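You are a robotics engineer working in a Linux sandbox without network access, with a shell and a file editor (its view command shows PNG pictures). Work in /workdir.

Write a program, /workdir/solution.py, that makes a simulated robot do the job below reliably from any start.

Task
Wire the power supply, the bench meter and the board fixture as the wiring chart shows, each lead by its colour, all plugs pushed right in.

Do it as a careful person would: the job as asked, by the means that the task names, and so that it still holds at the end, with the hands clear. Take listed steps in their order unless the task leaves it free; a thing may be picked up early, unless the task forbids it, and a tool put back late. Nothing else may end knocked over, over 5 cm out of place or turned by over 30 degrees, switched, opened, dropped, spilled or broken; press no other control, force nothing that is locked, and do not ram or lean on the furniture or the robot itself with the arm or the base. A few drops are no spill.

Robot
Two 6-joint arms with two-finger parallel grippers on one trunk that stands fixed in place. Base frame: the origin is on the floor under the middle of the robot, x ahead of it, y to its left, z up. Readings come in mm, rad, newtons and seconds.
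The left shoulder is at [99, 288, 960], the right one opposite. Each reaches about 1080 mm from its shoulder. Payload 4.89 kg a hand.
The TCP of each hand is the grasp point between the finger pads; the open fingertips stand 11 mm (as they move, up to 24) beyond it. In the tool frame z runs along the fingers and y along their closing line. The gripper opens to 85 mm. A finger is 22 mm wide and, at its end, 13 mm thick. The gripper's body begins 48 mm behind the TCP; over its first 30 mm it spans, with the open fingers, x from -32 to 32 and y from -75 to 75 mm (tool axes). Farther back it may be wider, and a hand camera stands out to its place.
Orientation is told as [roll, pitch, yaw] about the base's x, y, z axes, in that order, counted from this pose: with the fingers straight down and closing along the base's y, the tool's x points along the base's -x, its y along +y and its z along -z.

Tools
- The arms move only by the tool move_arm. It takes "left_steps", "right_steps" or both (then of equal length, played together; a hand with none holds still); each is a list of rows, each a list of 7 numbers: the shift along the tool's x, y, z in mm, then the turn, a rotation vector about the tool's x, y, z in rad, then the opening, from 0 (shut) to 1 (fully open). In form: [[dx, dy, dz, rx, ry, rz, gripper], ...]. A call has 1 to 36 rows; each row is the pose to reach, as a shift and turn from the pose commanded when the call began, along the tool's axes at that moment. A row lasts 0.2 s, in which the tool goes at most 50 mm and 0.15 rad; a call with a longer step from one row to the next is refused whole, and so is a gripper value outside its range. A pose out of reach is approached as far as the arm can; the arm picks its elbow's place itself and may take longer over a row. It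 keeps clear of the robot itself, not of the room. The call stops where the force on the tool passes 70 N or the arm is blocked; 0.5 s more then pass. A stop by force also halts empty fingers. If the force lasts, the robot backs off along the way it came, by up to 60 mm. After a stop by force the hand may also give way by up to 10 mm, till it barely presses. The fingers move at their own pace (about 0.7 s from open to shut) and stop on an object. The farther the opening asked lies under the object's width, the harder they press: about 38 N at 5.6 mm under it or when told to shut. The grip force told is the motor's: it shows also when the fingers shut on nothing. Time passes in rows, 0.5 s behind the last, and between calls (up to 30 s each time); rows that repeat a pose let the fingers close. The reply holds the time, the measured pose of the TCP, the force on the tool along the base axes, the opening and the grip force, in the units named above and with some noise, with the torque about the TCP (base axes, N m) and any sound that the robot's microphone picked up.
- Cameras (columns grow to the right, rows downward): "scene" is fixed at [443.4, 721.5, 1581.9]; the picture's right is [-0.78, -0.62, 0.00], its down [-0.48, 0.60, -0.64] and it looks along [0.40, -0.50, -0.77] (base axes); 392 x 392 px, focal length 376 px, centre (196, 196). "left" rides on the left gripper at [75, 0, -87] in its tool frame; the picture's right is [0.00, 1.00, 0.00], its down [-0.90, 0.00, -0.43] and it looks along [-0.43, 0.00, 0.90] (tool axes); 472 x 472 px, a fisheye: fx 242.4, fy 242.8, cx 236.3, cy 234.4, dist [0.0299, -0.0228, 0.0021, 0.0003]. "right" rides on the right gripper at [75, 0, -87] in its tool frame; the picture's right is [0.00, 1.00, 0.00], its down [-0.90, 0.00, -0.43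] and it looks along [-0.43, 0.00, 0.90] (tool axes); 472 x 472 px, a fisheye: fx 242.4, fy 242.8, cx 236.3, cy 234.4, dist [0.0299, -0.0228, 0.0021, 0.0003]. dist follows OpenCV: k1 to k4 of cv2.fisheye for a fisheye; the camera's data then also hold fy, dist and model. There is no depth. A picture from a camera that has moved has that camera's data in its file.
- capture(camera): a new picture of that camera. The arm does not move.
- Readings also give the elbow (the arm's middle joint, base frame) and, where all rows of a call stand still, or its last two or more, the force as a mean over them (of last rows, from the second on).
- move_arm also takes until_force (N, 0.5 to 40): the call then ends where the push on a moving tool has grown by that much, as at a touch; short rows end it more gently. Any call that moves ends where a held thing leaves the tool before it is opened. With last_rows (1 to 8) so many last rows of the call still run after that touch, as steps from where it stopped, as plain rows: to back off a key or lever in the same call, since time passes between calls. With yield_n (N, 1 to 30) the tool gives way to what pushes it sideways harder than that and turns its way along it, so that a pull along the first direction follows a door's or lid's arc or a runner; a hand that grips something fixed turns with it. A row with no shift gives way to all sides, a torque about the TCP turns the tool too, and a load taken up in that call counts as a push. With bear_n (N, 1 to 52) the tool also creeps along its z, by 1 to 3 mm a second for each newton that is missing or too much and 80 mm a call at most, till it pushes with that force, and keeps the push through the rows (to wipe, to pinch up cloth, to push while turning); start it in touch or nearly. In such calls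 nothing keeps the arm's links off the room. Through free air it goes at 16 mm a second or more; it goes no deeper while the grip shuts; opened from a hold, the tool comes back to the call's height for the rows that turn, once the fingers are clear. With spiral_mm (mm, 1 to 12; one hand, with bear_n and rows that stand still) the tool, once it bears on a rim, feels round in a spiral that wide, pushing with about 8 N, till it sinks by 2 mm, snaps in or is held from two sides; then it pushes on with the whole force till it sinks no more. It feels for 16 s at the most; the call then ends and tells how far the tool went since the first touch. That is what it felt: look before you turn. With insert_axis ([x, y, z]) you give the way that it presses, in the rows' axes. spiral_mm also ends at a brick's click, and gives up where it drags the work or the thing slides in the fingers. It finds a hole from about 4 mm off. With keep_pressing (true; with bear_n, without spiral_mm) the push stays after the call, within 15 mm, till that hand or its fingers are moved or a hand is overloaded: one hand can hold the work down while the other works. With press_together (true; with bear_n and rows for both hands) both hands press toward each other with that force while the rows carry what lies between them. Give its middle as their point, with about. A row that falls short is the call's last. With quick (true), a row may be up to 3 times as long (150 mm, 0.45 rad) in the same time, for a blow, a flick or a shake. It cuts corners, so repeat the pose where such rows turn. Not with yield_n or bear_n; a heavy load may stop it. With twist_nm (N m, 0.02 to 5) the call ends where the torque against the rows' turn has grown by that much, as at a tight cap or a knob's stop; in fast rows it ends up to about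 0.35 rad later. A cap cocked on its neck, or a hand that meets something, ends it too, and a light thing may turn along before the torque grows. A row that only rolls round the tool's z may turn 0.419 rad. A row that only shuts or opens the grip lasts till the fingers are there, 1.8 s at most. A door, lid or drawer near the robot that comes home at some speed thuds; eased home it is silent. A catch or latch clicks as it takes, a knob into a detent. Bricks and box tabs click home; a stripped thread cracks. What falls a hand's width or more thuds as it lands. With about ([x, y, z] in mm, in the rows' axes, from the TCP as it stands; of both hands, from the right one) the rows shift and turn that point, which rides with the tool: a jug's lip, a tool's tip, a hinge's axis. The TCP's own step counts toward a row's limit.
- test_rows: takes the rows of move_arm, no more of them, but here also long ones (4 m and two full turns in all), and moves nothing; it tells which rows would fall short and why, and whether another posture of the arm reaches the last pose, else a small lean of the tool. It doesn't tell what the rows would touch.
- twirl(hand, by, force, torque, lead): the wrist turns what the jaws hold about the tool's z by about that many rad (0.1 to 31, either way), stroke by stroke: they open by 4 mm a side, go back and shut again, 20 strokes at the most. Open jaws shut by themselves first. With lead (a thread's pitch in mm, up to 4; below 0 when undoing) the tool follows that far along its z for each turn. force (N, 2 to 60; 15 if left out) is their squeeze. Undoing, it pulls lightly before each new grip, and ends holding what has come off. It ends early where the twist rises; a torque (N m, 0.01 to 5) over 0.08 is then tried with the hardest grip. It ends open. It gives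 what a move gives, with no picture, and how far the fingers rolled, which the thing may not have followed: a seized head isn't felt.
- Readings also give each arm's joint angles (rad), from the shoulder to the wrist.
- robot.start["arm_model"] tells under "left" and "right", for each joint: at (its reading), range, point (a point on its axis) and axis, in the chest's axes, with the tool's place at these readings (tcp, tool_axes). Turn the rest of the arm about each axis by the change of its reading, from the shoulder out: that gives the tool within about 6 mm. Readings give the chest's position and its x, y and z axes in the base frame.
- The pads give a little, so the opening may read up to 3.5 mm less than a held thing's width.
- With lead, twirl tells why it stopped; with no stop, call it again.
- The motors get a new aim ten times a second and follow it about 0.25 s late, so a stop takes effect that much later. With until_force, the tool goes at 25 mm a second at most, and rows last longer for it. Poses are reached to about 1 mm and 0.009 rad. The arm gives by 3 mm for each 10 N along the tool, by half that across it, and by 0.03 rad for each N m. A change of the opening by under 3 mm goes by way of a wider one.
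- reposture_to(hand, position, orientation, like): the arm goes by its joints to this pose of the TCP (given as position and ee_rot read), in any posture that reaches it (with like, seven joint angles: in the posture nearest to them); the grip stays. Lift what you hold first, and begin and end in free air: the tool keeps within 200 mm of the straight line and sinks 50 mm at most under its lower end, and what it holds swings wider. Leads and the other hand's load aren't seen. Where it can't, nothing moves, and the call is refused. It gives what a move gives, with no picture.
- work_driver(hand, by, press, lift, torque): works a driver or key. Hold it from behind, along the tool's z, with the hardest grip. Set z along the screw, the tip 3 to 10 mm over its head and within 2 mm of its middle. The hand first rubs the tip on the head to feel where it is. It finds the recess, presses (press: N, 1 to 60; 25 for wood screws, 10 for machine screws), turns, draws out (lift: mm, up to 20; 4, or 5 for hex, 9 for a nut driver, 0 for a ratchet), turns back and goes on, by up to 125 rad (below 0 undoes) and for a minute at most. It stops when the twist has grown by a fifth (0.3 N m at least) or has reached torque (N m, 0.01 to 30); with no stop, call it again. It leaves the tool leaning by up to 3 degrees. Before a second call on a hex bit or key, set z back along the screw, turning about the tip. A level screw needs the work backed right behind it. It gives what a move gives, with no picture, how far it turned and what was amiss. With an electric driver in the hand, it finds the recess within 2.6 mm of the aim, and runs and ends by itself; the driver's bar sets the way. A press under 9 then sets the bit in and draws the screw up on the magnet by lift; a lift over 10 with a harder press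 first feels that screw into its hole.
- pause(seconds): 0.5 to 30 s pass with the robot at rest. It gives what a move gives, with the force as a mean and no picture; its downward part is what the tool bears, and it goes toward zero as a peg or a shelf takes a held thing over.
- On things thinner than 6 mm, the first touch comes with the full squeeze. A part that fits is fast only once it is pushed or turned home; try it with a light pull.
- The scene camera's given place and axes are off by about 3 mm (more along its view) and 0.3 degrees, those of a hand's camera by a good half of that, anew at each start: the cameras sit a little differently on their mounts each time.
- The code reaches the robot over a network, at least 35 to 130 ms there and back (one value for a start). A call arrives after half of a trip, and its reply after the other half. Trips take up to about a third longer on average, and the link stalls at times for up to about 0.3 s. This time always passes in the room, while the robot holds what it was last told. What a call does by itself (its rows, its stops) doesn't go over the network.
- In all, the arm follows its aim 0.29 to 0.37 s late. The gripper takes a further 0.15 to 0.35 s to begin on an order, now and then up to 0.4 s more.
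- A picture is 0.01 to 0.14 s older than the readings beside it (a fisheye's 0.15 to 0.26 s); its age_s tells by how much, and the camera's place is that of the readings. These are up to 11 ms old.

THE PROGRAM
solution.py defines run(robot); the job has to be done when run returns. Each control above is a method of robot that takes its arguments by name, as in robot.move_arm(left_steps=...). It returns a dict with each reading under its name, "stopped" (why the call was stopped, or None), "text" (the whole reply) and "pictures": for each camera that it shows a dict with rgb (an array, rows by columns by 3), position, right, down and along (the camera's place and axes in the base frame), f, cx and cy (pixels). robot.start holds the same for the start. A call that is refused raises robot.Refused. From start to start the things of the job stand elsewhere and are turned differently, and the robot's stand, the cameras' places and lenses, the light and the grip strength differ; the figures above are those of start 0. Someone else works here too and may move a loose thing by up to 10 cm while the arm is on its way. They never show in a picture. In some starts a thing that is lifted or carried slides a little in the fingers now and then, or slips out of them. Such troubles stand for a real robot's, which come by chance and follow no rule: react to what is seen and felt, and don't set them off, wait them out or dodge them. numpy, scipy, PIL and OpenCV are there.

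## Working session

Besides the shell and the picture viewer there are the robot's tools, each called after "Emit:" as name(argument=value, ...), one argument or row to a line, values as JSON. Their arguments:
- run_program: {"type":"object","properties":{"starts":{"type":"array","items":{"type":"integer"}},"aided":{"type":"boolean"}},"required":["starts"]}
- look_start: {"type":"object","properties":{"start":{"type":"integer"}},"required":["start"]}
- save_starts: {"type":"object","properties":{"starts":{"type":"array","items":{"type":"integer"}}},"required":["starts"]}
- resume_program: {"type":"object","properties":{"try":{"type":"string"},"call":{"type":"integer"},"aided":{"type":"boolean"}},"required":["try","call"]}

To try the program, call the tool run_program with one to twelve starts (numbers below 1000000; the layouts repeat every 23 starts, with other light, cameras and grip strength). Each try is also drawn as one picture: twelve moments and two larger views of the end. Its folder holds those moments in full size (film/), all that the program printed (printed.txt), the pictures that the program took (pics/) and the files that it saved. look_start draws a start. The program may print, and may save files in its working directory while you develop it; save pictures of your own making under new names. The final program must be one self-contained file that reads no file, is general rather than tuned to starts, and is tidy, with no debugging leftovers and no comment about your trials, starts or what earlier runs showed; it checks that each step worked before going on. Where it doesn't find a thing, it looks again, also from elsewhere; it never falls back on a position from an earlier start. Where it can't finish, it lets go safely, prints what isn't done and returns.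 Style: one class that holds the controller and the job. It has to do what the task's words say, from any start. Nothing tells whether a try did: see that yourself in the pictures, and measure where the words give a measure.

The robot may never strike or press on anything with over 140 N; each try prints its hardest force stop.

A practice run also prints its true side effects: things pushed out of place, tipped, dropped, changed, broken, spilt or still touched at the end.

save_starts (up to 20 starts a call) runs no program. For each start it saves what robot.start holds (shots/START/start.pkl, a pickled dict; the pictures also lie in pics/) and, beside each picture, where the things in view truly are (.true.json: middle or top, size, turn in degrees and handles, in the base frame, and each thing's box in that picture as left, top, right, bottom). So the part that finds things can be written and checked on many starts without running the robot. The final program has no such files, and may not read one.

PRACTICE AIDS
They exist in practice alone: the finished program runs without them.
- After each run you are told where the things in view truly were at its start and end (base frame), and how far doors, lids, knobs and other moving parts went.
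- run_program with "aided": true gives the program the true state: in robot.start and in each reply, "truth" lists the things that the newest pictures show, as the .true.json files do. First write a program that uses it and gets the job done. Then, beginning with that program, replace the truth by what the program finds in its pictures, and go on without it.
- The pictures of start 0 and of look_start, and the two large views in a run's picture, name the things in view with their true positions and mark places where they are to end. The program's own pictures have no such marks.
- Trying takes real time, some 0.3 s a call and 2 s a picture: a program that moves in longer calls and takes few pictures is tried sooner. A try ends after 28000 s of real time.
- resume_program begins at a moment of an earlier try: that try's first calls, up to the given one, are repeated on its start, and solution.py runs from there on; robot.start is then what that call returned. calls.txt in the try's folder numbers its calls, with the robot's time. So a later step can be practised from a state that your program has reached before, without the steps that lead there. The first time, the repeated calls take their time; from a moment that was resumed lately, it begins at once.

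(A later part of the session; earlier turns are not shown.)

View /workdir/runs/018_start238/film.png

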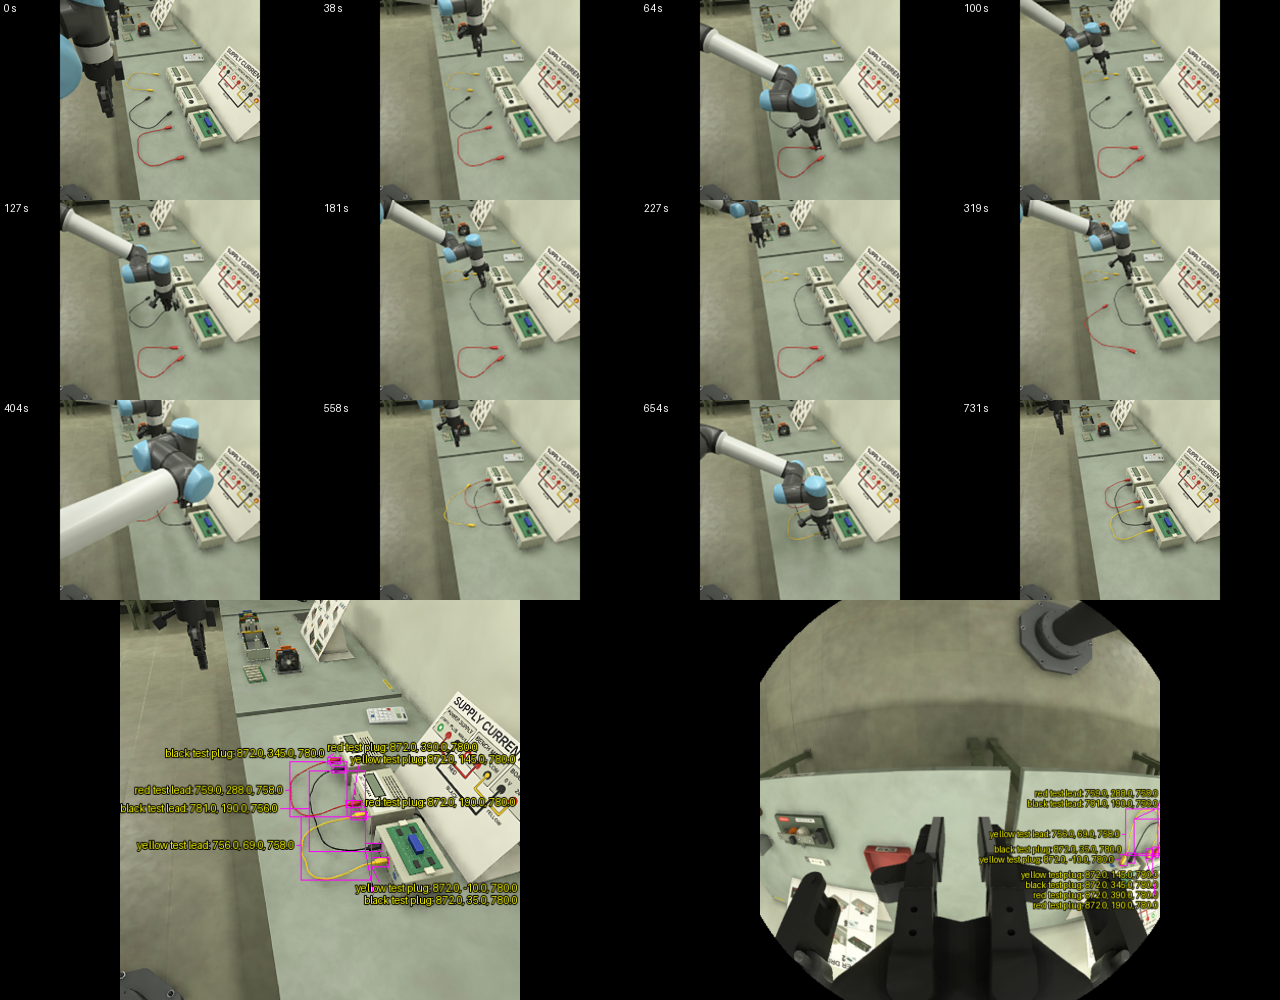

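```bash
cd /workdir; python3 - <<'E'
import re
for s in (238,237):
    L=[l.split() for l in open(f'runs/018_start{s}/calls.txt')]
    out=''
    for l in L:
        if len(l)<4: continue
        out+={'move_arm':'m','pause':'','capture':'C'}.get(l[3],'?')
    print(s,out)
E
ls runs/018_start238/pics | head -8; cat dev/build.sh; cat dev/debug.py; cat dev/trace.py
```

```text
238 mCCmCCmmCmCmCmCmCCmmCmmmmmmmmmmmmmCCmmCmmmmmmmmmmmmmCCmmCmmmmmmmmmmmmmmCmmmCCmmCmmmmmmmmmmmmmmmmmCCmCCmCCmCCmmCmCCmCCmCCmCCmmCmmmmmmmmmmmmmCCmCCmCCmCCmmCmmmmmmmmmmCCmCCmCCmCCmmCmmmmmmmmmmmmmCmmmCCmCCmCCmCCmmCmmmmmmmmmmmmmCmmmCCmCCmCCmCCmmCmmmmmmmmmmmmmCCmCCmCCmCCmmCmmmmmmmmmmmmmmCmmmCCmCCmCCmCCmmCmmmmmmmmmmmmmCmmmCCmCCmCCmCCmmCmmCmCmCmCmmmmmmCmCm
237 mCCmCCmmCmCmCmCmCCmmCmmmmmmmmmmmmmmCCmmCmmmmmmmmmmmmmCmmmCCmmCmmmmmmmmmmmmmCmmmCCmmCmmmmmmmmmmmmmmCCmmCmmmmmmmmmmmmmCmmmCCmmCmmmmmmmmmmmmmCmmmCCmmCmmmmmmmmmmmmmCCmmCmmmmmmmmmmmmmCmmmCCmmCmmmmmmmmmmmmmCmmmCmCmCmmCmCmCm
000_left.json
000_left.png
000_right.json
000_right.png
000_scene.json
000_scene.png
003_left.json
003_left.png
#!/bin/bash
# build.sh dev|final [extra dev file]
cd /workdir
if [ "$1" = final ]; then cat dev/vision.py dev/job.py > solution.py; else
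(cat dev/vision.py dev/job.py; echo; cat dev/trace.py dev/debug.py $2) > solution.py; fi
python3 -m py_compile solution.py


# ================= DEV ONLY =================
import pickle, time
np.set_printoptions(suppress=True, linewidth=220, precision=1)
LOG = []
def log(*a):
    LOG.append(' '.join(str(x) for x in a))
def brief(x):
    if isinstance(x, SimpleNamespace):
        if hasattr(x, 'colour') and hasattr(x, 'place'): return f'<{x.colour} {x.place[:2].round()} {np.degrees(x.yaw):.0f} s{getattr(x,"score",0):.2f}>'
        if hasattr(x, 'hand'): return f'<{x.hand} lean{np.degrees(x.lean):.0f} e{x.entry}{" CABLE" if x.on_cable else ""}{" BACK" if x.backward else ""}>'
        return '<..>'
    if isinstance(x, (list, tuple)): return '[' + ' '.join(brief(y) for y in x) + ']'
    if isinstance(x, np.ndarray): return str(x.round())
    if isinstance(x, dict): return brief(list(x.values()))
    if isinstance(x, float): return f'{x:.2f}'
    return str(x)
class Dev(Wirer):
    n = 0; held = None
    def look(self, hand):
        v = super().look(hand)
        self.n += 1
        r = self.robot.last_capture
        import inspect
        who = inspect.stack()[1].function
        place, axes = self.pose(hand)
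        pickle.dump(dict(picture=r['pictures'][hand], truth=r.get('truth'), hand=hand, who=who, place=place, axes=axes, camera_place=self.camera_place[hand],
                         origin=v.origin, vaxes=v.axes, gap=self.state[hand+'_finger_gap'], panels={k: vars(p) for k, p in self.panels.items()}, bench=self.bench,
                         filled=dict(self.filled), hold={k: x for k, x in vars(self.held).items() if not isinstance(x, SimpleNamespace)} if self.held else None,
                         colour=None, loose=self.loose, wiring=self.wiring, middle=self.middle, yaw=self.yaw), open(f'v{self.n:03d}.pkl', 'wb'))
        cv2.imwrite(f'v{self.n:03d}.jpg', r['pictures'][hand]['rgb'][:, :, ::-1])
        msg = f'    v{self.n:03d} {hand} {who}'
        if self.gap[hand] == 0 and self.held and r.get('truth'):
            T = [t for t in r['truth'] if 'plug' in t['name']]
            if T:
                t = min(T, key=lambda t: distance(t['centre'], place)); yaw = np.radians(t['yaw'] + 90)
                q = axes.T @ (np.array(t['centre']) + (axes @ tool_axes(0, self.held.lean).T)[:, 0] - place) - self.held.offset
                msg += f" inhand {tool_axes(0, self.held.lean) @ q} tilt {t['tilt']} gap {self.state[hand+'_finger_gap']} F {self.state[hand+'_wrist_force']}"
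        if 'inhand' in msg or who in ('look_at_plug', 'stickout', 'scan') and hand == 'left' or who != 'scan' and self.order: log(msg)
        return v
    def scan(self):
        super().scan(); log(f"{self.state['clock']:.0f}s scan", brief(self.loose), self.crossings or '')
    def pick(self, hold):
        ok = super().pick(hold); log(f"{self.state['clock']:.0f}s pick", brief(hold), ok, 'gap', self.state[hold.hand + '_finger_gap']); return ok
    def push(self, hold, socket):
        if DROP:
            if self.rng is None: self.rng = np.random.default_rng(int(sum(self.robot.start['left_position']) * 10) + DROP)
            near = [f for f in self.filled if distance(self.seat(f), self.seat(socket)) < 60]
            if self.messes < 3 and self.rng.random() < (0.6 if near else 0.1):
                self.messes += 1; place, axes = self.pose(hold.hand)
                to = np.sign(self.aside(self.seat(near[0])) - self.aside(place)) if near else 0
                self.move(hold.hand, place + leftward(0) * to * self.rng.uniform(-3, 9) + ahead(0) * self.rng.uniform(-10, 2), axes)
                self.grip(hold.hand, self.APPROACH_GAP); log('      !', 'DROPPED'); self.move(hold.hand, place + 30 * UP, axes); self.grip(hold.hand, 0)
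                return False
        if INHAND: self.look(hold.hand)
        ok = super().push(hold, socket); place, axes = self.pose(hold.hand)
        log('    push', socket, ok, 'short %.1f' % (self.depth(place + axes @ hold.offset) - self.depth(self.seat(socket))), 'gap', self.state[hold.hand + '_finger_gap']); return ok
    def lead_through(self, hold, stops, pace=15.0):
        ok = super().lead_through(hold, stops, pace)
        if not ok and not self.state['stopped']: log('      !', 'gap', self.state[hold.hand + '_finger_gap'])
        return ok
    def wire(self):
        if RESUME: self.order = list(LEADS); self.check_all()
        super().wire()
    def insert(self, hold, socket):
        if PITCH and socket not in self.tried:
            if self.rng is None: self.rng = np.random.default_rng(int(sum(self.robot.start['left_position']) * 10) + PITCH)
            d = self.rng.choice([-1, 1]) * self.rng.uniform(4, 9 if hold.lean < 0.2 else 5); hold.lean += np.radians(d); log('      !', f'PITCH {d:.0f}')
        return super().insert(hold, socket)
    pulled = False
    def check_all(self):
        if DROP and not self.pulled:
            self.pulled = True
            socket = list(self.filled)[self.rng.integers(len(self.filled))]; seat = self.seat(socket)
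            hand = self.hand_for([(seat, self.yaw)]); self.gap[hand] = self.APPROACH_GAP; self.make_room(hand)
            hold = self.hold = self.new_hold(hand, self.LEANS[1]); place, axes = self.hand_pose(hold, seat, self.yaw)
            self.move(hand, place + 80 * UP, axes); self.move(hand, place, axes, 5, until_force=6); self.grip(hand, 0)
            out = self.rng.choice([6, 25]); log(f"{self.state['clock']:.0f}s MESS pull", socket, out)
            self.move(hand, place - (out + 2) * ahead(0), axes, 2); self.grip(hand, self.APPROACH_GAP); self.let_go()
        super().check_all()
    rng = None; messes = 0
    def next_move(self):
        if MESS:
            if self.rng is None: self.rng = np.random.default_rng(int(sum(self.robot.start['left_position']) * 10) + MESS)
            while self.messes < 3 and self.rng.random() < 0.3 and any(self.loose.values()):
                self.messes += 1; self.mess(); self.scan()
        out = super().next_move(); log(f"{self.state['clock']:.0f}s next_move", '->', brief(out)); return out
    def mess(self):
        R = self.rng
        cs = [c for c in self.unwired() if self.loose[c]]
        c = cs[0] if R.random() < 0.6 else cs[R.integers(len(cs))]
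        plug = self.loose[c][R.integers(len(self.loose[c]))]
        kind = R.choice(['turn', 'reverse', 'face'])
        depth = R.uniform(45, 70) if kind == 'face' else R.uniform(110, 200)
        aside = self.aside(plug.place) + R.uniform(-100, 100)
        end = self.other_end(plug)
        if kind == 'face': aside = self.aside(self.seat(self.open_sockets(c)[0])) + R.uniform(-40, 40)
        if end is not None: aside = np.clip(aside, self.aside(end) - 270, self.aside(end) + 270)
        aim = self.spot(depth, aside, 45 if kind != 'face' else 55)
        sign = R.choice([-1, 1]); yaw = sign * {'turn': R.uniform(1, 2.3), 'reverse': 2.3, 'face': R.uniform(0, 1.2)}[kind]
        log(f"{self.state['clock']:.0f}s MESS", kind, brief(plug), brief(aim), round(yaw * 57.3))
        hold = self.take(plug, aim)
        if hold and not hold.on_cable and not hold.backward and self.lift(hold) and self.can_hold(hold, aim, yaw):
            self.lead_through(hold, [(self.spot(max(depth, 100), aside, 55), (yaw + hold.yaw) / 2), (aim, yaw)])
            if kind == 'face': self.grip(hold.hand, self.APPROACH_GAP)
            self.let_go()
            if kind == 'reverse':
                plug.place = self.spot(depth, aside); plug.yaw = yaw
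                self.move(hold.hand, self.pose(hold.hand)[0], tool_axes(0, 0.1))
                seen = self.look_at_plug(hold.hand, plug)
                if seen and abs(seen[0].yaw) > 1.4:
                    h = self.hold = self.new_hold(hold.hand, self.LEANS[0]); h.place, h.yaw, h.backward = seen[0].place, wrapped(seen[0].yaw + np.pi), True
                    self.move(hold.hand, self.pose(hold.hand)[0], tool_axes(0, 0.1))
                    if self.pick(h) and self.lift(h): self.lead_through(h, [(aim, sign * R.uniform(0, 0.6))])
        self.let_go()
        log(f"{self.state['clock']:.0f}s MESSEND")
class Spy:
    def __init__(s, robot): s._r = robot
    def __getattr__(s, k): return getattr(s._r, k)
    def capture(s, **kw):
        s.last_capture = s._r.capture(**kw); return s.last_capture
    def move_arm(s, **kw):
        r = s._r.move_arm(**kw)
        ex = [l.replace('the force on the tool changed by as much as was asked', 'FORCE').split(';')[0][:90] for l in r['text'].split('\n') if not l.startswith(('left_', 'right_', 'clock', 'chest')) and 'joints allow' not in l and 'it sank and' not in l]
        if ex: log('      !', r['clock'], ex, [r[h + '_wrist_force'] for h in HANDS if h + '_steps' in kw])
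        return r
def traced(name):
    f = getattr(Wirer, name)
    def g(self, *a, **k):
        if a and isinstance(a[0], SimpleNamespace) and hasattr(a[0], 'hand'): self.held = a[0]
        out = f(self, *a, **k)
        log(f"{self.state['clock']:.0f}s {name}", '->', brief(out))
        return out
    setattr(Dev, name, g)
for name in TRACE:
    if hasattr(Wirer, name): traced(name)
def run(robot):
    w = Dev(Spy(robot))
    try:
        w.run()
    finally:
        open('log.txt', 'w').write('\n'.join(LOG) + '\n')
INHAND = False
MESS = 0
DROP = 0
RESUME = 0
PITCH = 1
TRACE = 'survey look_at_plug lift carry stickout'.split()
```

```bash
cd /workdir; cat dev/mont.py; ls runs/018_start238/pics/*.png | sed 's/.*\///' | tr '\n' ' '
```

```text
import sys,cv2,numpy as np,glob
# usage: mont.py out cols scale crop(x0,y0,x1,y1|-) files...
out,cols,k,crop=sys.argv[1],int(sys.argv[2]),float(sys.argv[3]),sys.argv[4]
ims=[]
for f in sys.argv[5:]:
    im=cv2.imread(f)
    if crop!='-':
        x0,y0,x1,y1=map(int,crop.split(',')); im=im[y0:y1,x0:x1]
    im=cv2.resize(im,None,fx=k,fy=k,interpolation=cv2.INTER_CUBIC if k>=1 else cv2.INTER_AREA)
    cv2.putText(im,'/'.join(f.split('/')[-2:])[-26:],(3,12),0,.4,(255,0,255),1); ims.append(im)
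H=max(i.shape[0] for i in ims);W=max(i.shape[1] for i in ims)
ims=[cv2.copyMakeBorder(i,0,H-i.shape[0],0,W-i.shape[1],0) for i in ims]
while len(ims)%cols: ims.append(ims[0]*0)
cv2.imwrite(out,np.vstack([np.hstack(ims[r:r+cols]) for r in range(0,len(ims),cols)]))
000_left.png 000_right.png 000_scene.png 003_left.png 005_right.png 009_left.png 011_right.png 016_left.png 020_left.png 023_left.png 027_left.png 031_left.png 033_right.png 038_left.png 058_left.png 060_right.png 065_left.png 085_left.png 087_right.png 092_left.png 112_left.png 118_left.png 120_right.png 125_left.png 148_left.png 150_right.png 153_left.png 155_right.png 158_left.png 161_right.png 164_left.png 166_right.png 171_left.png 174_left.png 176_right.png 179_left.png 182_right.png 185_left.png 187_right.png 190_left.png 192_right.png 197_right.png 214_left.png 216_right.png 219_left.png 221_right.png 225_left.png 227_right.png 230_left.png 232_right.png 236_left.png 249_left.png 252_right.png 255_left.png 257_right.png 260_left.png 262_right.png 265_left.png 267_right.png 272_left.png 288_left.png 294_left.png 296_right.png 299_left.png 301_right.png 304_left.png 306_right.png 309_left.png 311_right.png 316_left.png 332_left.png 337_left.png 339_right.png 343_left.png 345_right.png 348_left.png 350_right.png 353_left.png 355_right.png 359_left.png 376_left.png 378_right.png 381_left.png 383_right.png 386_left.png 388_right.png 391_left.png 393_right.png 398_left.png 415_left.png 420_left.png 422_right.png 425_left.png 427_right.png 430_left.png 433_right.png 436_left.png 438_right.png 442_left.png 458_left.png 463_left.png 465_right.png 468_left.png 470_right.png 473_left.png 475_right.png 479_left.png 481_right.png 485_right.png 489_left.png 492_left.png 495_left.png 498_left.png 506_left.png 510_left.png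 
```

```bash
cd /workdir; P=runs/018_start238/pics; python3 dev/mont.py /tmp/m.png 4 0.8 - $P/031_left.png $P/033_right.png $P/148_left.png $P/150_right.png $P/153_left.png $P/155_right.png $P/158_left.png $P/164_left.png $P/171_left.png $P/376_left.png $P/378_right.png $P/197_right.png
```

```text
(no output)
```

View /tmp/m.png

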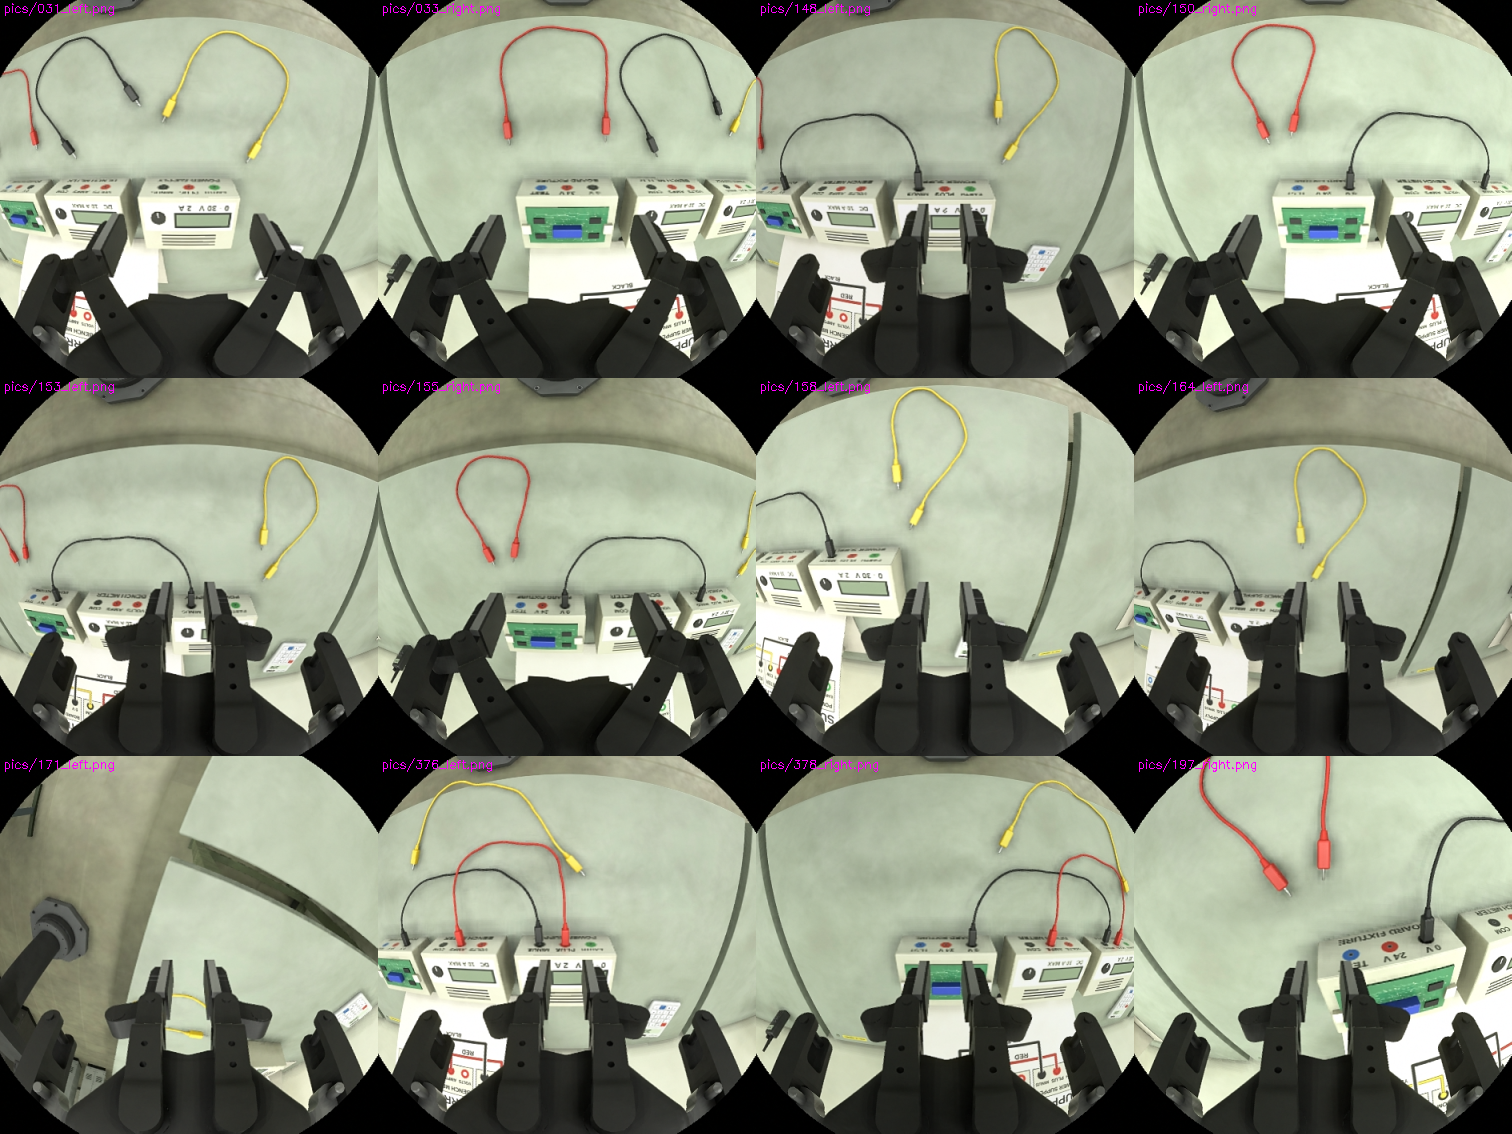

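```bash
cd /workdir; sed -i 's/^PITCH = 1/PITCH = 0/' dev/trace.py; dev/build.sh dev; sed -n 108,135p runs/018_start238/calls.txt; P=runs/018_start238/pics; python3 dev/mont.py /tmp/m.png 4 0.8 - $P/118_left.png $P/120_right.png $P/125_left.png $P/112_left.png $P/479_left.png $P/485_right.png $P/489_left.png $P/492_left.png $P/495_left.png $P/498_left.png $P/506_left.png $P/510_left.png
```

```text
108 174.0 s move_arm
109 178.5 s move_arm
110 181.1 s move_arm
111 183.0 s move_arm
112 190.5 s move_arm
113 193.2 s move_arm
114 195.6 s move_arm
115 197.3 s move_arm
116 198.5 s move_arm
117 199.6 s move_arm
118 203.4 s move_arm
119 204.6 s pause
120 204.7 s capture
121 205.9 s pause
122 206.0 s capture
123 207.7 s move_arm
124 208.7 s pause
125 208.8 s capture
126 210.2 s pause
127 210.2 s capture
128 212.6 s move_arm
129 213.7 s pause
130 213.8 s capture
131 215.0 s pause
132 215.1 s capture
133 218.0 s move_arm
134 219.1 s pause
135 219.2 s capture
```

View /tmp/m.png

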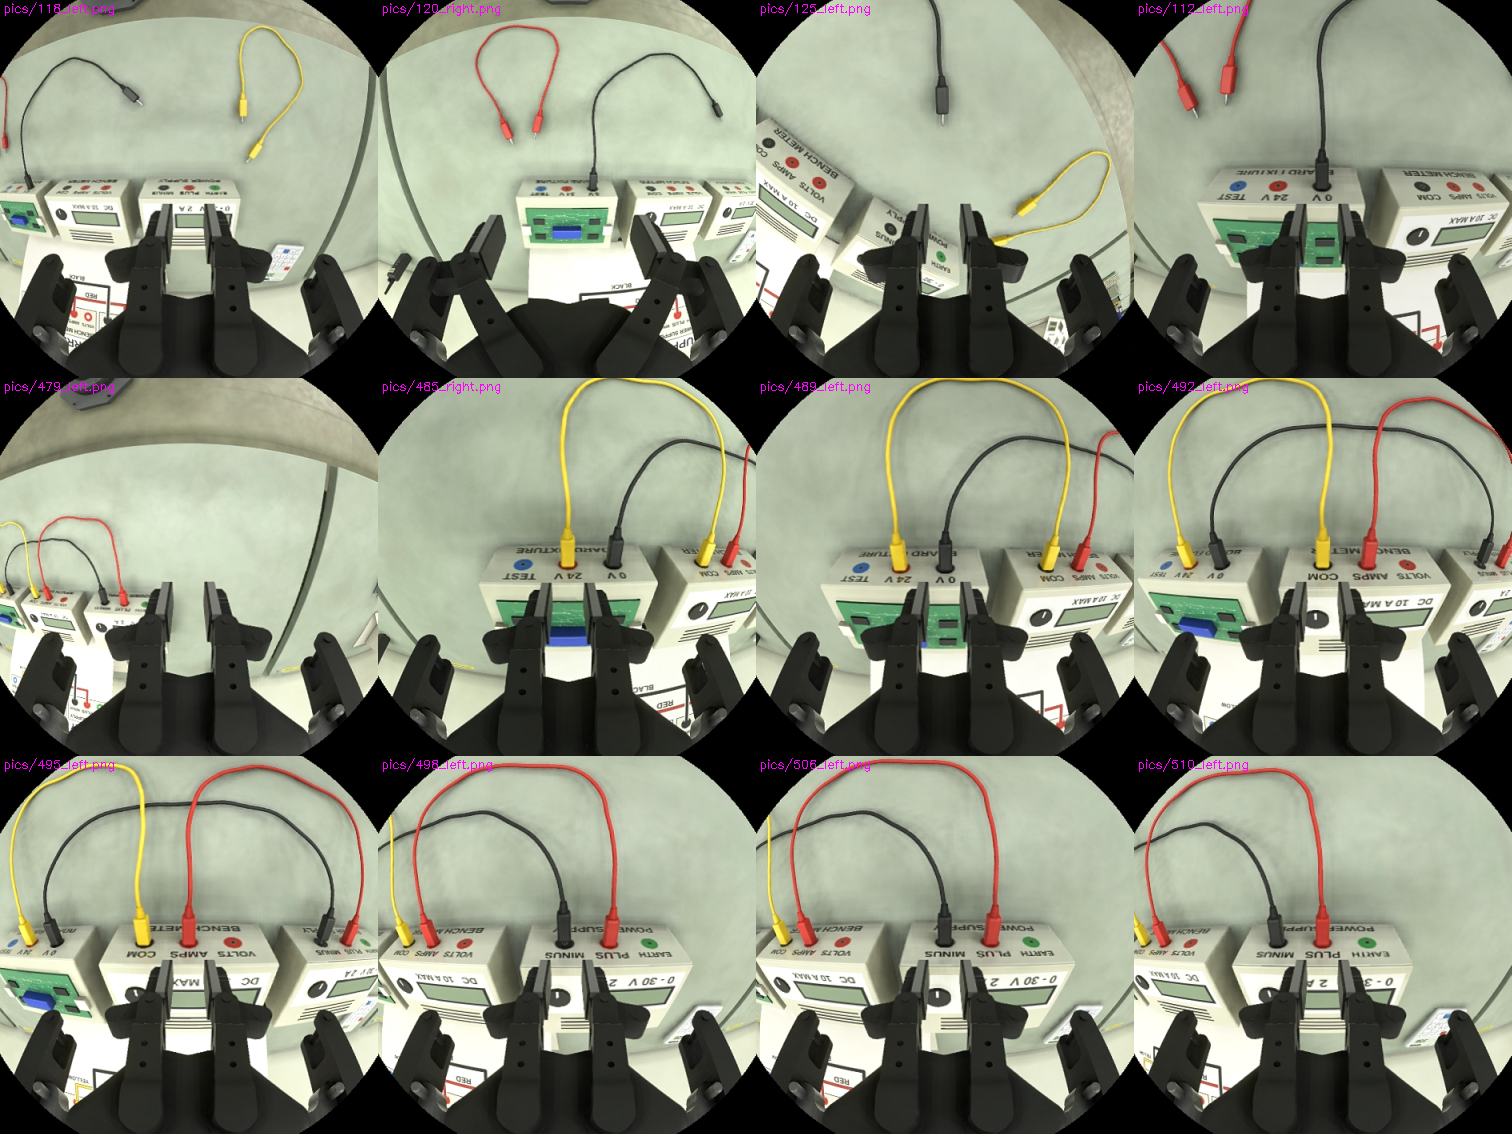

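Emit:
run_program(
  starts=[238,242,243,244,245,246,247,248,249,250,251,252],
)

```text
start 238: the program ran to its end; ended at 531 s after 285 calls; force stops 0; side effects: none; picture: runs/019_start238/film.png
truly, at the start (base frame, mm): yellow test lead middle [684.0, 483.0, 743.0]; yellow test plug middle [827.0, 509.0, 746.0], turned -115.0 degrees; yellow test plug middle [754.0, 356.0, 746.0], turned -115.0 degrees; black test lead middle [671.0, 159.0, 743.0]; black test plug middle [726.0, 294.0, 746.0], turned -58.0 degrees; black test plug middle [815.0, 149.0, 746.0], turned -58.0 degrees; red test lead middle [670.0, -31.0, 743.0]; red test plug middle [786.0, 57.0, 746.0], turned -88.0 degrees; red test plug middle [791.0, -113.0, 746.0], turned -88.0 degrees
truly, at the end (base frame, mm): yellow test lead middle [756.0, 69.0, 758.0]; yellow test plug middle [872.0, 145.0, 780.0], turned -90.0 degrees; yellow test plug middle [872.0, -10.0, 780.0], turned -90.0 degrees; black test lead middle [781.0, 190.0, 757.0]; black test plug middle [872.0, 345.0, 780.0], turned -90.0 degrees; black test plug middle [872.0, 35.0, 780.0], turned -90.0 degrees; red test lead middle [759.0, 289.0, 758.0]; red test plug middle [872.0, 390.0, 780.0], turned -90.0 degrees; red test plug middle [872.0, 190.0, 780.0], turned -90.0 degrees
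Done: all six plugs are right in.

start 242: the program ran to its end; ended at 523 s after 265 calls; force stops 0; side effects: none; picture: runs/019_start242/film.png
truly, at the start (base frame, mm): yellow test lead middle [727.0, 482.0, 743.0]; yellow test plug middle [858.0, 544.0, 746.0], turned -100.0 degrees; yellow test plug middle [827.0, 377.0, 746.0], turned -100.0 degrees; black test lead middle [618.0, 219.0, 742.0]; black test plug middle [757.0, 262.0, 746.0], turned -109.0 degrees; black test plug middle [702.0, 101.0, 746.0], turned -109.0 degrees; red test lead middle [698.0, -185.0, 743.0]; red test plug middle [751.0, -50.0, 746.0], turned -57.0 degrees; red test plug middle [843.0, -193.0, 746.0], turned -57.0 degrees
truly, at the end (base frame, mm): yellow test lead middle [756.0, 69.0, 758.0]; yellow test plug middle [872.0, 145.0, 780.0], turned -90.0 degrees; yellow test plug middle [872.0, -10.0, 780.0], turned -90.0 degrees; black test lead middle [781.0, 191.0, 757.0]; black test plug middle [872.0, 345.0, 780.0], turned -90.0 degrees; black test plug middle [872.0, 35.0, 780.0], turned -90.0 degrees; red test lead middle [759.0, 288.0, 758.0]; red test plug middle [872.0, 390.0, 780.0], turned -90.0 degrees; red test plug middle [872.0, 190.0, 780.0], turned -90.0 degrees
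Done: all six plugs are right in.

start 243: the program ran to its end; ended at 487 s after 263 calls; force stops 0; side effects: none; picture: runs/019_start243/film.png
truly, at the start (base frame, mm): yellow test lead middle [628.0, 345.0, 742.0]; yellow test plug middle [741.0, 437.0, 746.0], turned -86.0 degrees; yellow test plug middle [751.0, 268.0, 746.0], turned -86.0 degrees; black test lead middle [646.0, 83.0, 743.0]; black test plug middle [781.0, 136.0, 746.0], turned -105.0 degrees; black test plug middle [738.0, -29.0, 746.0], turned -105.0 degrees; red test lead middle [754.0, -308.0, 743.0]; red test plug middle [815.0, -177.0, 746.0], turned -61.0 degrees; red test plug middle [898.0, -325.0, 746.0], turned -61.0 degrees
truly, at the end (base frame, mm): yellow test lead middle [756.0, -31.0, 758.0]; yellow test plug middle [872.0, 45.0, 780.0], turned -90.0 degrees; yellow test plug middle [872.0, -110.0, 780.0], turned -90.0 degrees; black test lead middle [781.0, 91.0, 757.0]; black test plug middle [872.0, 245.0, 780.0], turned -90.0 degrees; black test plug middle [872.0, -65.0, 780.0], turned -90.0 degrees; red test lead middle [759.0, 189.0, 758.0]; red test plug middle [872.0, 290.0, 780.0], turned -90.0 degrees; red test plug middle [872.0, 90.0, 780.0], turned -90.0 degrees
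Done: all six plugs are right in.

start 244: the program ran to its end; ended at 586 s after 309 calls; force stops 0; side effects: none; picture: runs/019_start244/film.png
truly, at the start (base frame, mm): yellow test lead middle [622.0, 326.0, 742.0]; yellow test plug middle [715.0, 434.0, 746.0], turned -75.0 degrees; yellow test plug middle [758.0, 270.0, 747.0], turned -78.0 degrees; black test lead middle [674.0, 185.0, 744.0]; black test plug middle [817.0, 212.0, 746.0], turned -116.0 degrees; black test plug middle [745.0, 58.0, 746.0], turned -116.0 degrees; red test lead middle [671.0, 33.0, 743.0]; red test plug middle [816.0, 40.0, 746.0], turned -123.0 degrees; red test plug middle [724.0, -102.0, 746.0], turned -123.0 degrees
truly, at the end (base frame, mm): yellow test lead middle [756.0, 19.0, 758.0]; yellow test plug middle [872.0, 95.0, 780.0], turned -90.0 degrees; yellow test plug middle [872.0, -60.0, 780.0], turned -90.0 degrees; black test lead middle [781.0, 139.0, 757.0]; black test plug middle [872.0, 294.0, 780.0], turned -90.0 degrees; black test plug middle [872.0, -15.0, 780.0], turned -90.0 degrees; red test lead middle [759.0, 239.0, 758.0]; red test plug middle [872.0, 340.0, 780.0], turned -90.0 degrees; red test plug middle [872.0, 140.0, 780.0], turned -90.0 degrees
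Done: all six plugs are right in.

start 245: the program ran to its end; ended at 581 s after 293 calls; force stops 0; side effects: none; picture: runs/019_start245/film.png
truly, at the start (base frame, mm): yellow test lead middle [625.0, 425.0, 742.0]; yellow test plug middle [750.0, 499.0, 746.0], turned -95.0 degrees; yellow test plug middle [734.0, 330.0, 746.0], turned -95.0 degrees; black test lead middle [636.0, 188.0, 742.0]; black test plug middle [778.0, 222.0, 746.0], turned -112.0 degrees; black test plug middle [713.0, 65.0, 746.0], turned -112.0 degrees; red test lead middle [717.0, -50.0, 743.0]; red test plug middle [837.0, 32.0, 746.0], turned -91.0 degrees; red test plug middle [833.0, -137.0, 746.0], turned -91.0 degrees
truly, at the end (base frame, mm): yellow test lead middle [756.0, 69.0, 758.0]; yellow test plug middle [872.0, 145.0, 780.0], turned -90.0 degrees; yellow test plug middle [872.0, -10.0, 780.0], turned -90.0 degrees; black test lead middle [781.0, 191.0, 756.0]; black test plug middle [872.0, 344.0, 780.0], turned -90.0 degrees; black test plug middle [872.0, 35.0, 780.0], turned -90.0 degrees; red test lead middle [759.0, 288.0, 758.0]; red test plug middle [872.0, 390.0, 780.0], turned -90.0 degrees; red test plug middle [872.0, 190.0, 780.0], turned -90.0 degrees
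Done: all six plugs are right in.

start 246: the program ran to its end; ended at 605 s after 308 calls; force stops 0; side effects: none; picture: runs/019_start246/film.png
truly, at the start (base frame, mm): yellow test lead middle [687.0, 443.0, 743.0]; yellow test plug middle [828.0, 479.0, 746.0], turned -111.0 degrees; yellow test plug middle [766.0, 321.0, 746.0], turned -111.0 degrees; black test lead middle [699.0, 52.0, 744.0]; black test plug middle [801.0, 155.0, 746.0], turned -81.0 degrees; black test plug middle [829.0, -13.0, 746.0], turned -81.0 degrees; red test lead middle [705.0, -73.0, 743.0]; red test plug middle [805.0, 32.0, 746.0], turned -79.0 degrees; red test plug middle [837.0, -135.0, 746.0], turned -79.0 degrees
truly, at the end (base frame, mm): yellow test lead middle [756.0, 69.0, 758.0]; yellow test plug middle [872.0, 145.0, 780.0], turned -90.0 degrees; yellow test plug middle [872.0, -10.0, 780.0], turned -90.0 degrees; black test lead middle [782.0, 191.0, 757.0]; black test plug middle [872.0, 345.0, 780.0], turned -90.0 degrees; black test plug middle [872.0, 35.0, 780.0], turned -90.0 degrees; red test lead middle [759.0, 288.0, 758.0]; red test plug middle [872.0, 390.0, 780.0], turned -90.0 degrees; red test plug middle [872.0, 190.0, 780.0], turned -90.0 degrees
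Done: all six plugs are right in.

start 247: the program ran to its end; ended at 521 s after 283 calls; force stops 0; side effects: none; picture: runs/019_start247/film.png
truly, at the start (base frame, mm): yellow test lead middle [667.0, 300.0, 743.0]; yellow test plug middle [807.0, 340.0, 746.0], turned -110.0 degrees; yellow test plug middle [749.0, 180.0, 746.0], turned -110.0 degrees; black test lead middle [626.0, 57.0, 742.0]; black test plug middle [771.0, 66.0, 746.0], turned -122.0 degrees; black test plug middle [681.0, -78.0, 746.0], turned -122.0 degrees; red test lead middle [689.0, -221.0, 743.0]; red test plug middle [773.0, -102.0, 746.0], turned -71.0 degrees; red test plug middle [828.0, -263.0, 746.0], turned -71.0 degrees
truly, at the end (base frame, mm): yellow test lead middle [756.0, -81.0, 758.0]; yellow test plug middle [872.0, -5.0, 780.0], turned -90.0 degrees; yellow test plug middle [872.0, -160.0, 780.0], turned -90.0 degrees; black test lead middle [781.0, 40.0, 756.0]; black test plug middle [872.0, 195.0, 780.0], turned -90.0 degrees; black test plug middle [872.0, -115.0, 780.0], turned -90.0 degrees; red test lead middle [759.0, 138.0, 758.0]; red test plug middle [872.0, 240.0, 780.0], turned -90.0 degrees; red test plug middle [872.0, 40.0, 780.0], turned -90.0 degrees
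Done: all six plugs are right in.

start 248: the program ran to its end; ended at 506 s after 265 calls; force stops 0; side effects: none; picture: runs/019_start248/film.png
truly, at the start (base frame, mm): yellow test lead middle [708.0, 460.0, 743.0]; yellow test plug middle [853.0, 454.0, 746.0], turned -128.0 degrees; yellow test plug middle [747.0, 320.0, 746.0], turned -128.0 degrees; black test lead middle [706.0, 121.0, 743.0]; black test plug middle [821.0, 209.0, 746.0], turned -88.0 degrees; black test plug middle [826.0, 39.0, 746.0], turned -88.0 degrees; red test lead middle [692.0, -206.0, 743.0]; red test plug middle [767.0, -81.0, 746.0], turned -67.0 degrees; red test plug middle [834.0, -237.0, 746.0], turned -67.0 degrees
truly, at the end (base frame, mm): yellow test lead middle [756.0, 20.0, 759.0]; yellow test plug middle [872.0, 95.0, 780.0], turned -90.0 degrees; yellow test plug middle [872.0, -60.0, 780.0], turned -90.0 degrees; black test lead middle [781.0, 141.0, 757.0]; black test plug middle [872.0, 295.0, 780.0], turned -90.0 degrees; black test plug middle [872.0, -15.0, 780.0], turned -90.0 degrees; red test lead middle [759.0, 238.0, 758.0]; red test plug middle [872.0, 340.0, 780.0], turned -90.0 degrees; red test plug middle [872.0, 140.0, 780.0], turned -90.0 degrees
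Done: all six plugs are right in.

start 249: the program ran to its end; ended at 587 s after 317 calls; force stops 0; side effects: none; picture: runs/019_start249/film.png
truly, at the start (base frame, mm): yellow test lead middle [586.0, 179.0, 735.0]; yellow test plug middle [638.0, 315.0, 746.0], turned -57.0 degrees; yellow test plug middle [730.0, 172.0, 746.0], turned -57.0 degrees; black test lead middle [709.0, -62.0, 743.0]; black test plug middle [828.0, 23.0, 746.0], turned -91.0 degrees; black test plug middle [823.0, -148.0, 746.0], turned -88.0 degrees; red test lead middle [698.0, -130.0, 744.0]; red test plug middle [834.0, -67.0, 746.0], turned -99.0 degrees; red test plug middle [794.0, -232.0, 746.0], turned -97.0 degrees
truly, at the end (base frame, mm): yellow test lead middle [772.0, -115.0, 773.0]; yellow test plug middle [872.0, -160.0, 780.0], turned -90.0 degrees; yellow test plug middle [872.0, -5.0, 780.0], turned -90.0 degrees; black test lead middle [782.0, 39.0, 756.0]; black test plug middle [872.0, 195.0, 780.0], turned -90.0 degrees; black test plug middle [872.0, -115.0, 780.0], turned -90.0 degrees; red test lead middle [759.0, 138.0, 758.0]; red test plug middle [872.0, 240.0, 780.0], turned -90.0 degrees; red test plug middle [872.0, 40.0, 780.0], turned -90.0 degrees
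Done: all six plugs are right in.

start 250: the program ran to its end; ended at 752 s after 393 calls; force stops 0; side effects: none; picture: runs/019_start250/film.png
truly, at the start (base frame, mm): yellow test lead middle [584.0, 348.0, 737.0]; yellow test plug middle [663.0, 470.0, 746.0], turned -69.0 degrees; yellow test plug middle [724.0, 311.0, 746.0], turned -69.0 degrees; black test lead middle [634.0, 120.0, 743.0]; black test plug middle [774.0, 166.0, 746.0], turned -108.0 degrees; black test plug middle [716.0, -2.0, 747.0], turned -110.0 degrees; red test lead middle [674.0, -14.0, 743.0]; red test plug middle [814.0, 24.0, 746.0], turned -111.0 degrees; red test plug middle [754.0, -135.0, 746.0], turned -111.0 degrees
truly, at the end (base frame, mm): yellow test lead middle [756.0, 69.0, 758.0]; yellow test plug middle [872.0, 145.0, 780.0], turned -90.0 degrees; yellow test plug middle [872.0, -10.0, 780.0], turned -90.0 degrees; black test lead middle [782.0, 189.0, 757.0]; black test plug middle [872.0, 345.0, 780.0], turned -90.0 degrees; black test plug middle [872.0, 35.0, 780.0], turned -90.0 degrees; red test lead middle [759.0, 289.0, 758.0]; red test plug middle [872.0, 390.0, 780.0], turned -90.0 degrees; red test plug middle [872.0, 190.0, 780.0], turned -90.0 degrees
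Done: all six plugs are right in.

start 251: the program ran to its end; ended at 500 s after 265 calls; force stops 0; side effects: none; picture: runs/019_start251/film.png
truly, at the start (base frame, mm): yellow test lead middle [656.0, 377.0, 743.0]; yellow test plug middle [767.0, 471.0, 746.0], turned -85.0 degrees; yellow test plug middle [780.0, 302.0, 746.0], turned -85.0 degrees; black test lead middle [669.0, 90.0, 743.0]; black test plug middle [748.0, 212.0, 746.0], turned -69.0 degrees; black test plug middle [810.0, 53.0, 746.0], turned -69.0 degrees; red test lead middle [726.0, -173.0, 743.0]; red test plug middle [828.0, -69.0, 746.0], turned -80.0 degrees; red test plug middle [856.0, -237.0, 746.0], turned -80.0 degrees
truly, at the end (base frame, mm): yellow test lead middle [756.0, 19.0, 758.0]; yellow test plug middle [872.0, 95.0, 780.0], turned -90.0 degrees; yellow test plug middle [872.0, -60.0, 780.0], turned -90.0 degrees; black test lead middle [781.0, 139.0, 757.0]; black test plug middle [872.0, 295.0, 780.0], turned -90.0 degrees; black test plug middle [872.0, -15.0, 780.0], turned -90.0 degrees; red test lead middle [759.0, 238.0, 758.0]; red test plug middle [872.0, 340.0, 780.0], turned -90.0 degrees; red test plug middle [872.0, 140.0, 780.0], turned -90.0 degrees
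Done: all six plugs are right in.

start 252: the program ran to its end; ended at 525 s after 273 calls; force stops 0; side effects: none; picture: runs/019_start252/film.png
truly, at the start (base frame, mm): yellow test lead middle [683.0, 331.0, 743.0]; yellow test plug middle [785.0, 435.0, 746.0], turned -80.0 degrees; yellow test plug middle [814.0, 268.0, 746.0], turned -80.0 degrees; black test lead middle [700.0, 147.0, 743.0]; black test plug middle [833.0, 206.0, 746.0], turned -102.0 degrees; black test plug middle [797.0, 39.0, 746.0], turned -102.0 degrees; red test lead middle [736.0, -233.0, 743.0]; red test plug middle [796.0, -100.0, 746.0], turned -60.0 degrees; red test plug middle [880.0, -248.0, 746.0], turned -60.0 degrees
truly, at the end (base frame, mm): yellow test lead middle [756.0, 19.0, 758.0]; yellow test plug middle [872.0, 95.0, 780.0], turned -90.0 degrees; yellow test plug middle [872.0, -60.0, 780.0], turned -90.0 degrees; black test lead middle [781.0, 141.0, 757.0]; black test plug middle [872.0, 295.0, 780.0], turned -90.0 degrees; black test plug middle [872.0, -15.0, 780.0], turned -90.0 degrees; red test lead middle [759.0, 239.0, 758.0]; red test plug middle [872.0, 340.0, 780.0], turned -90.0 degrees; red test plug middle [872.0, 140.0, 780.0], turned -90.0 degrees
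Done: all six plugs are right in.
```

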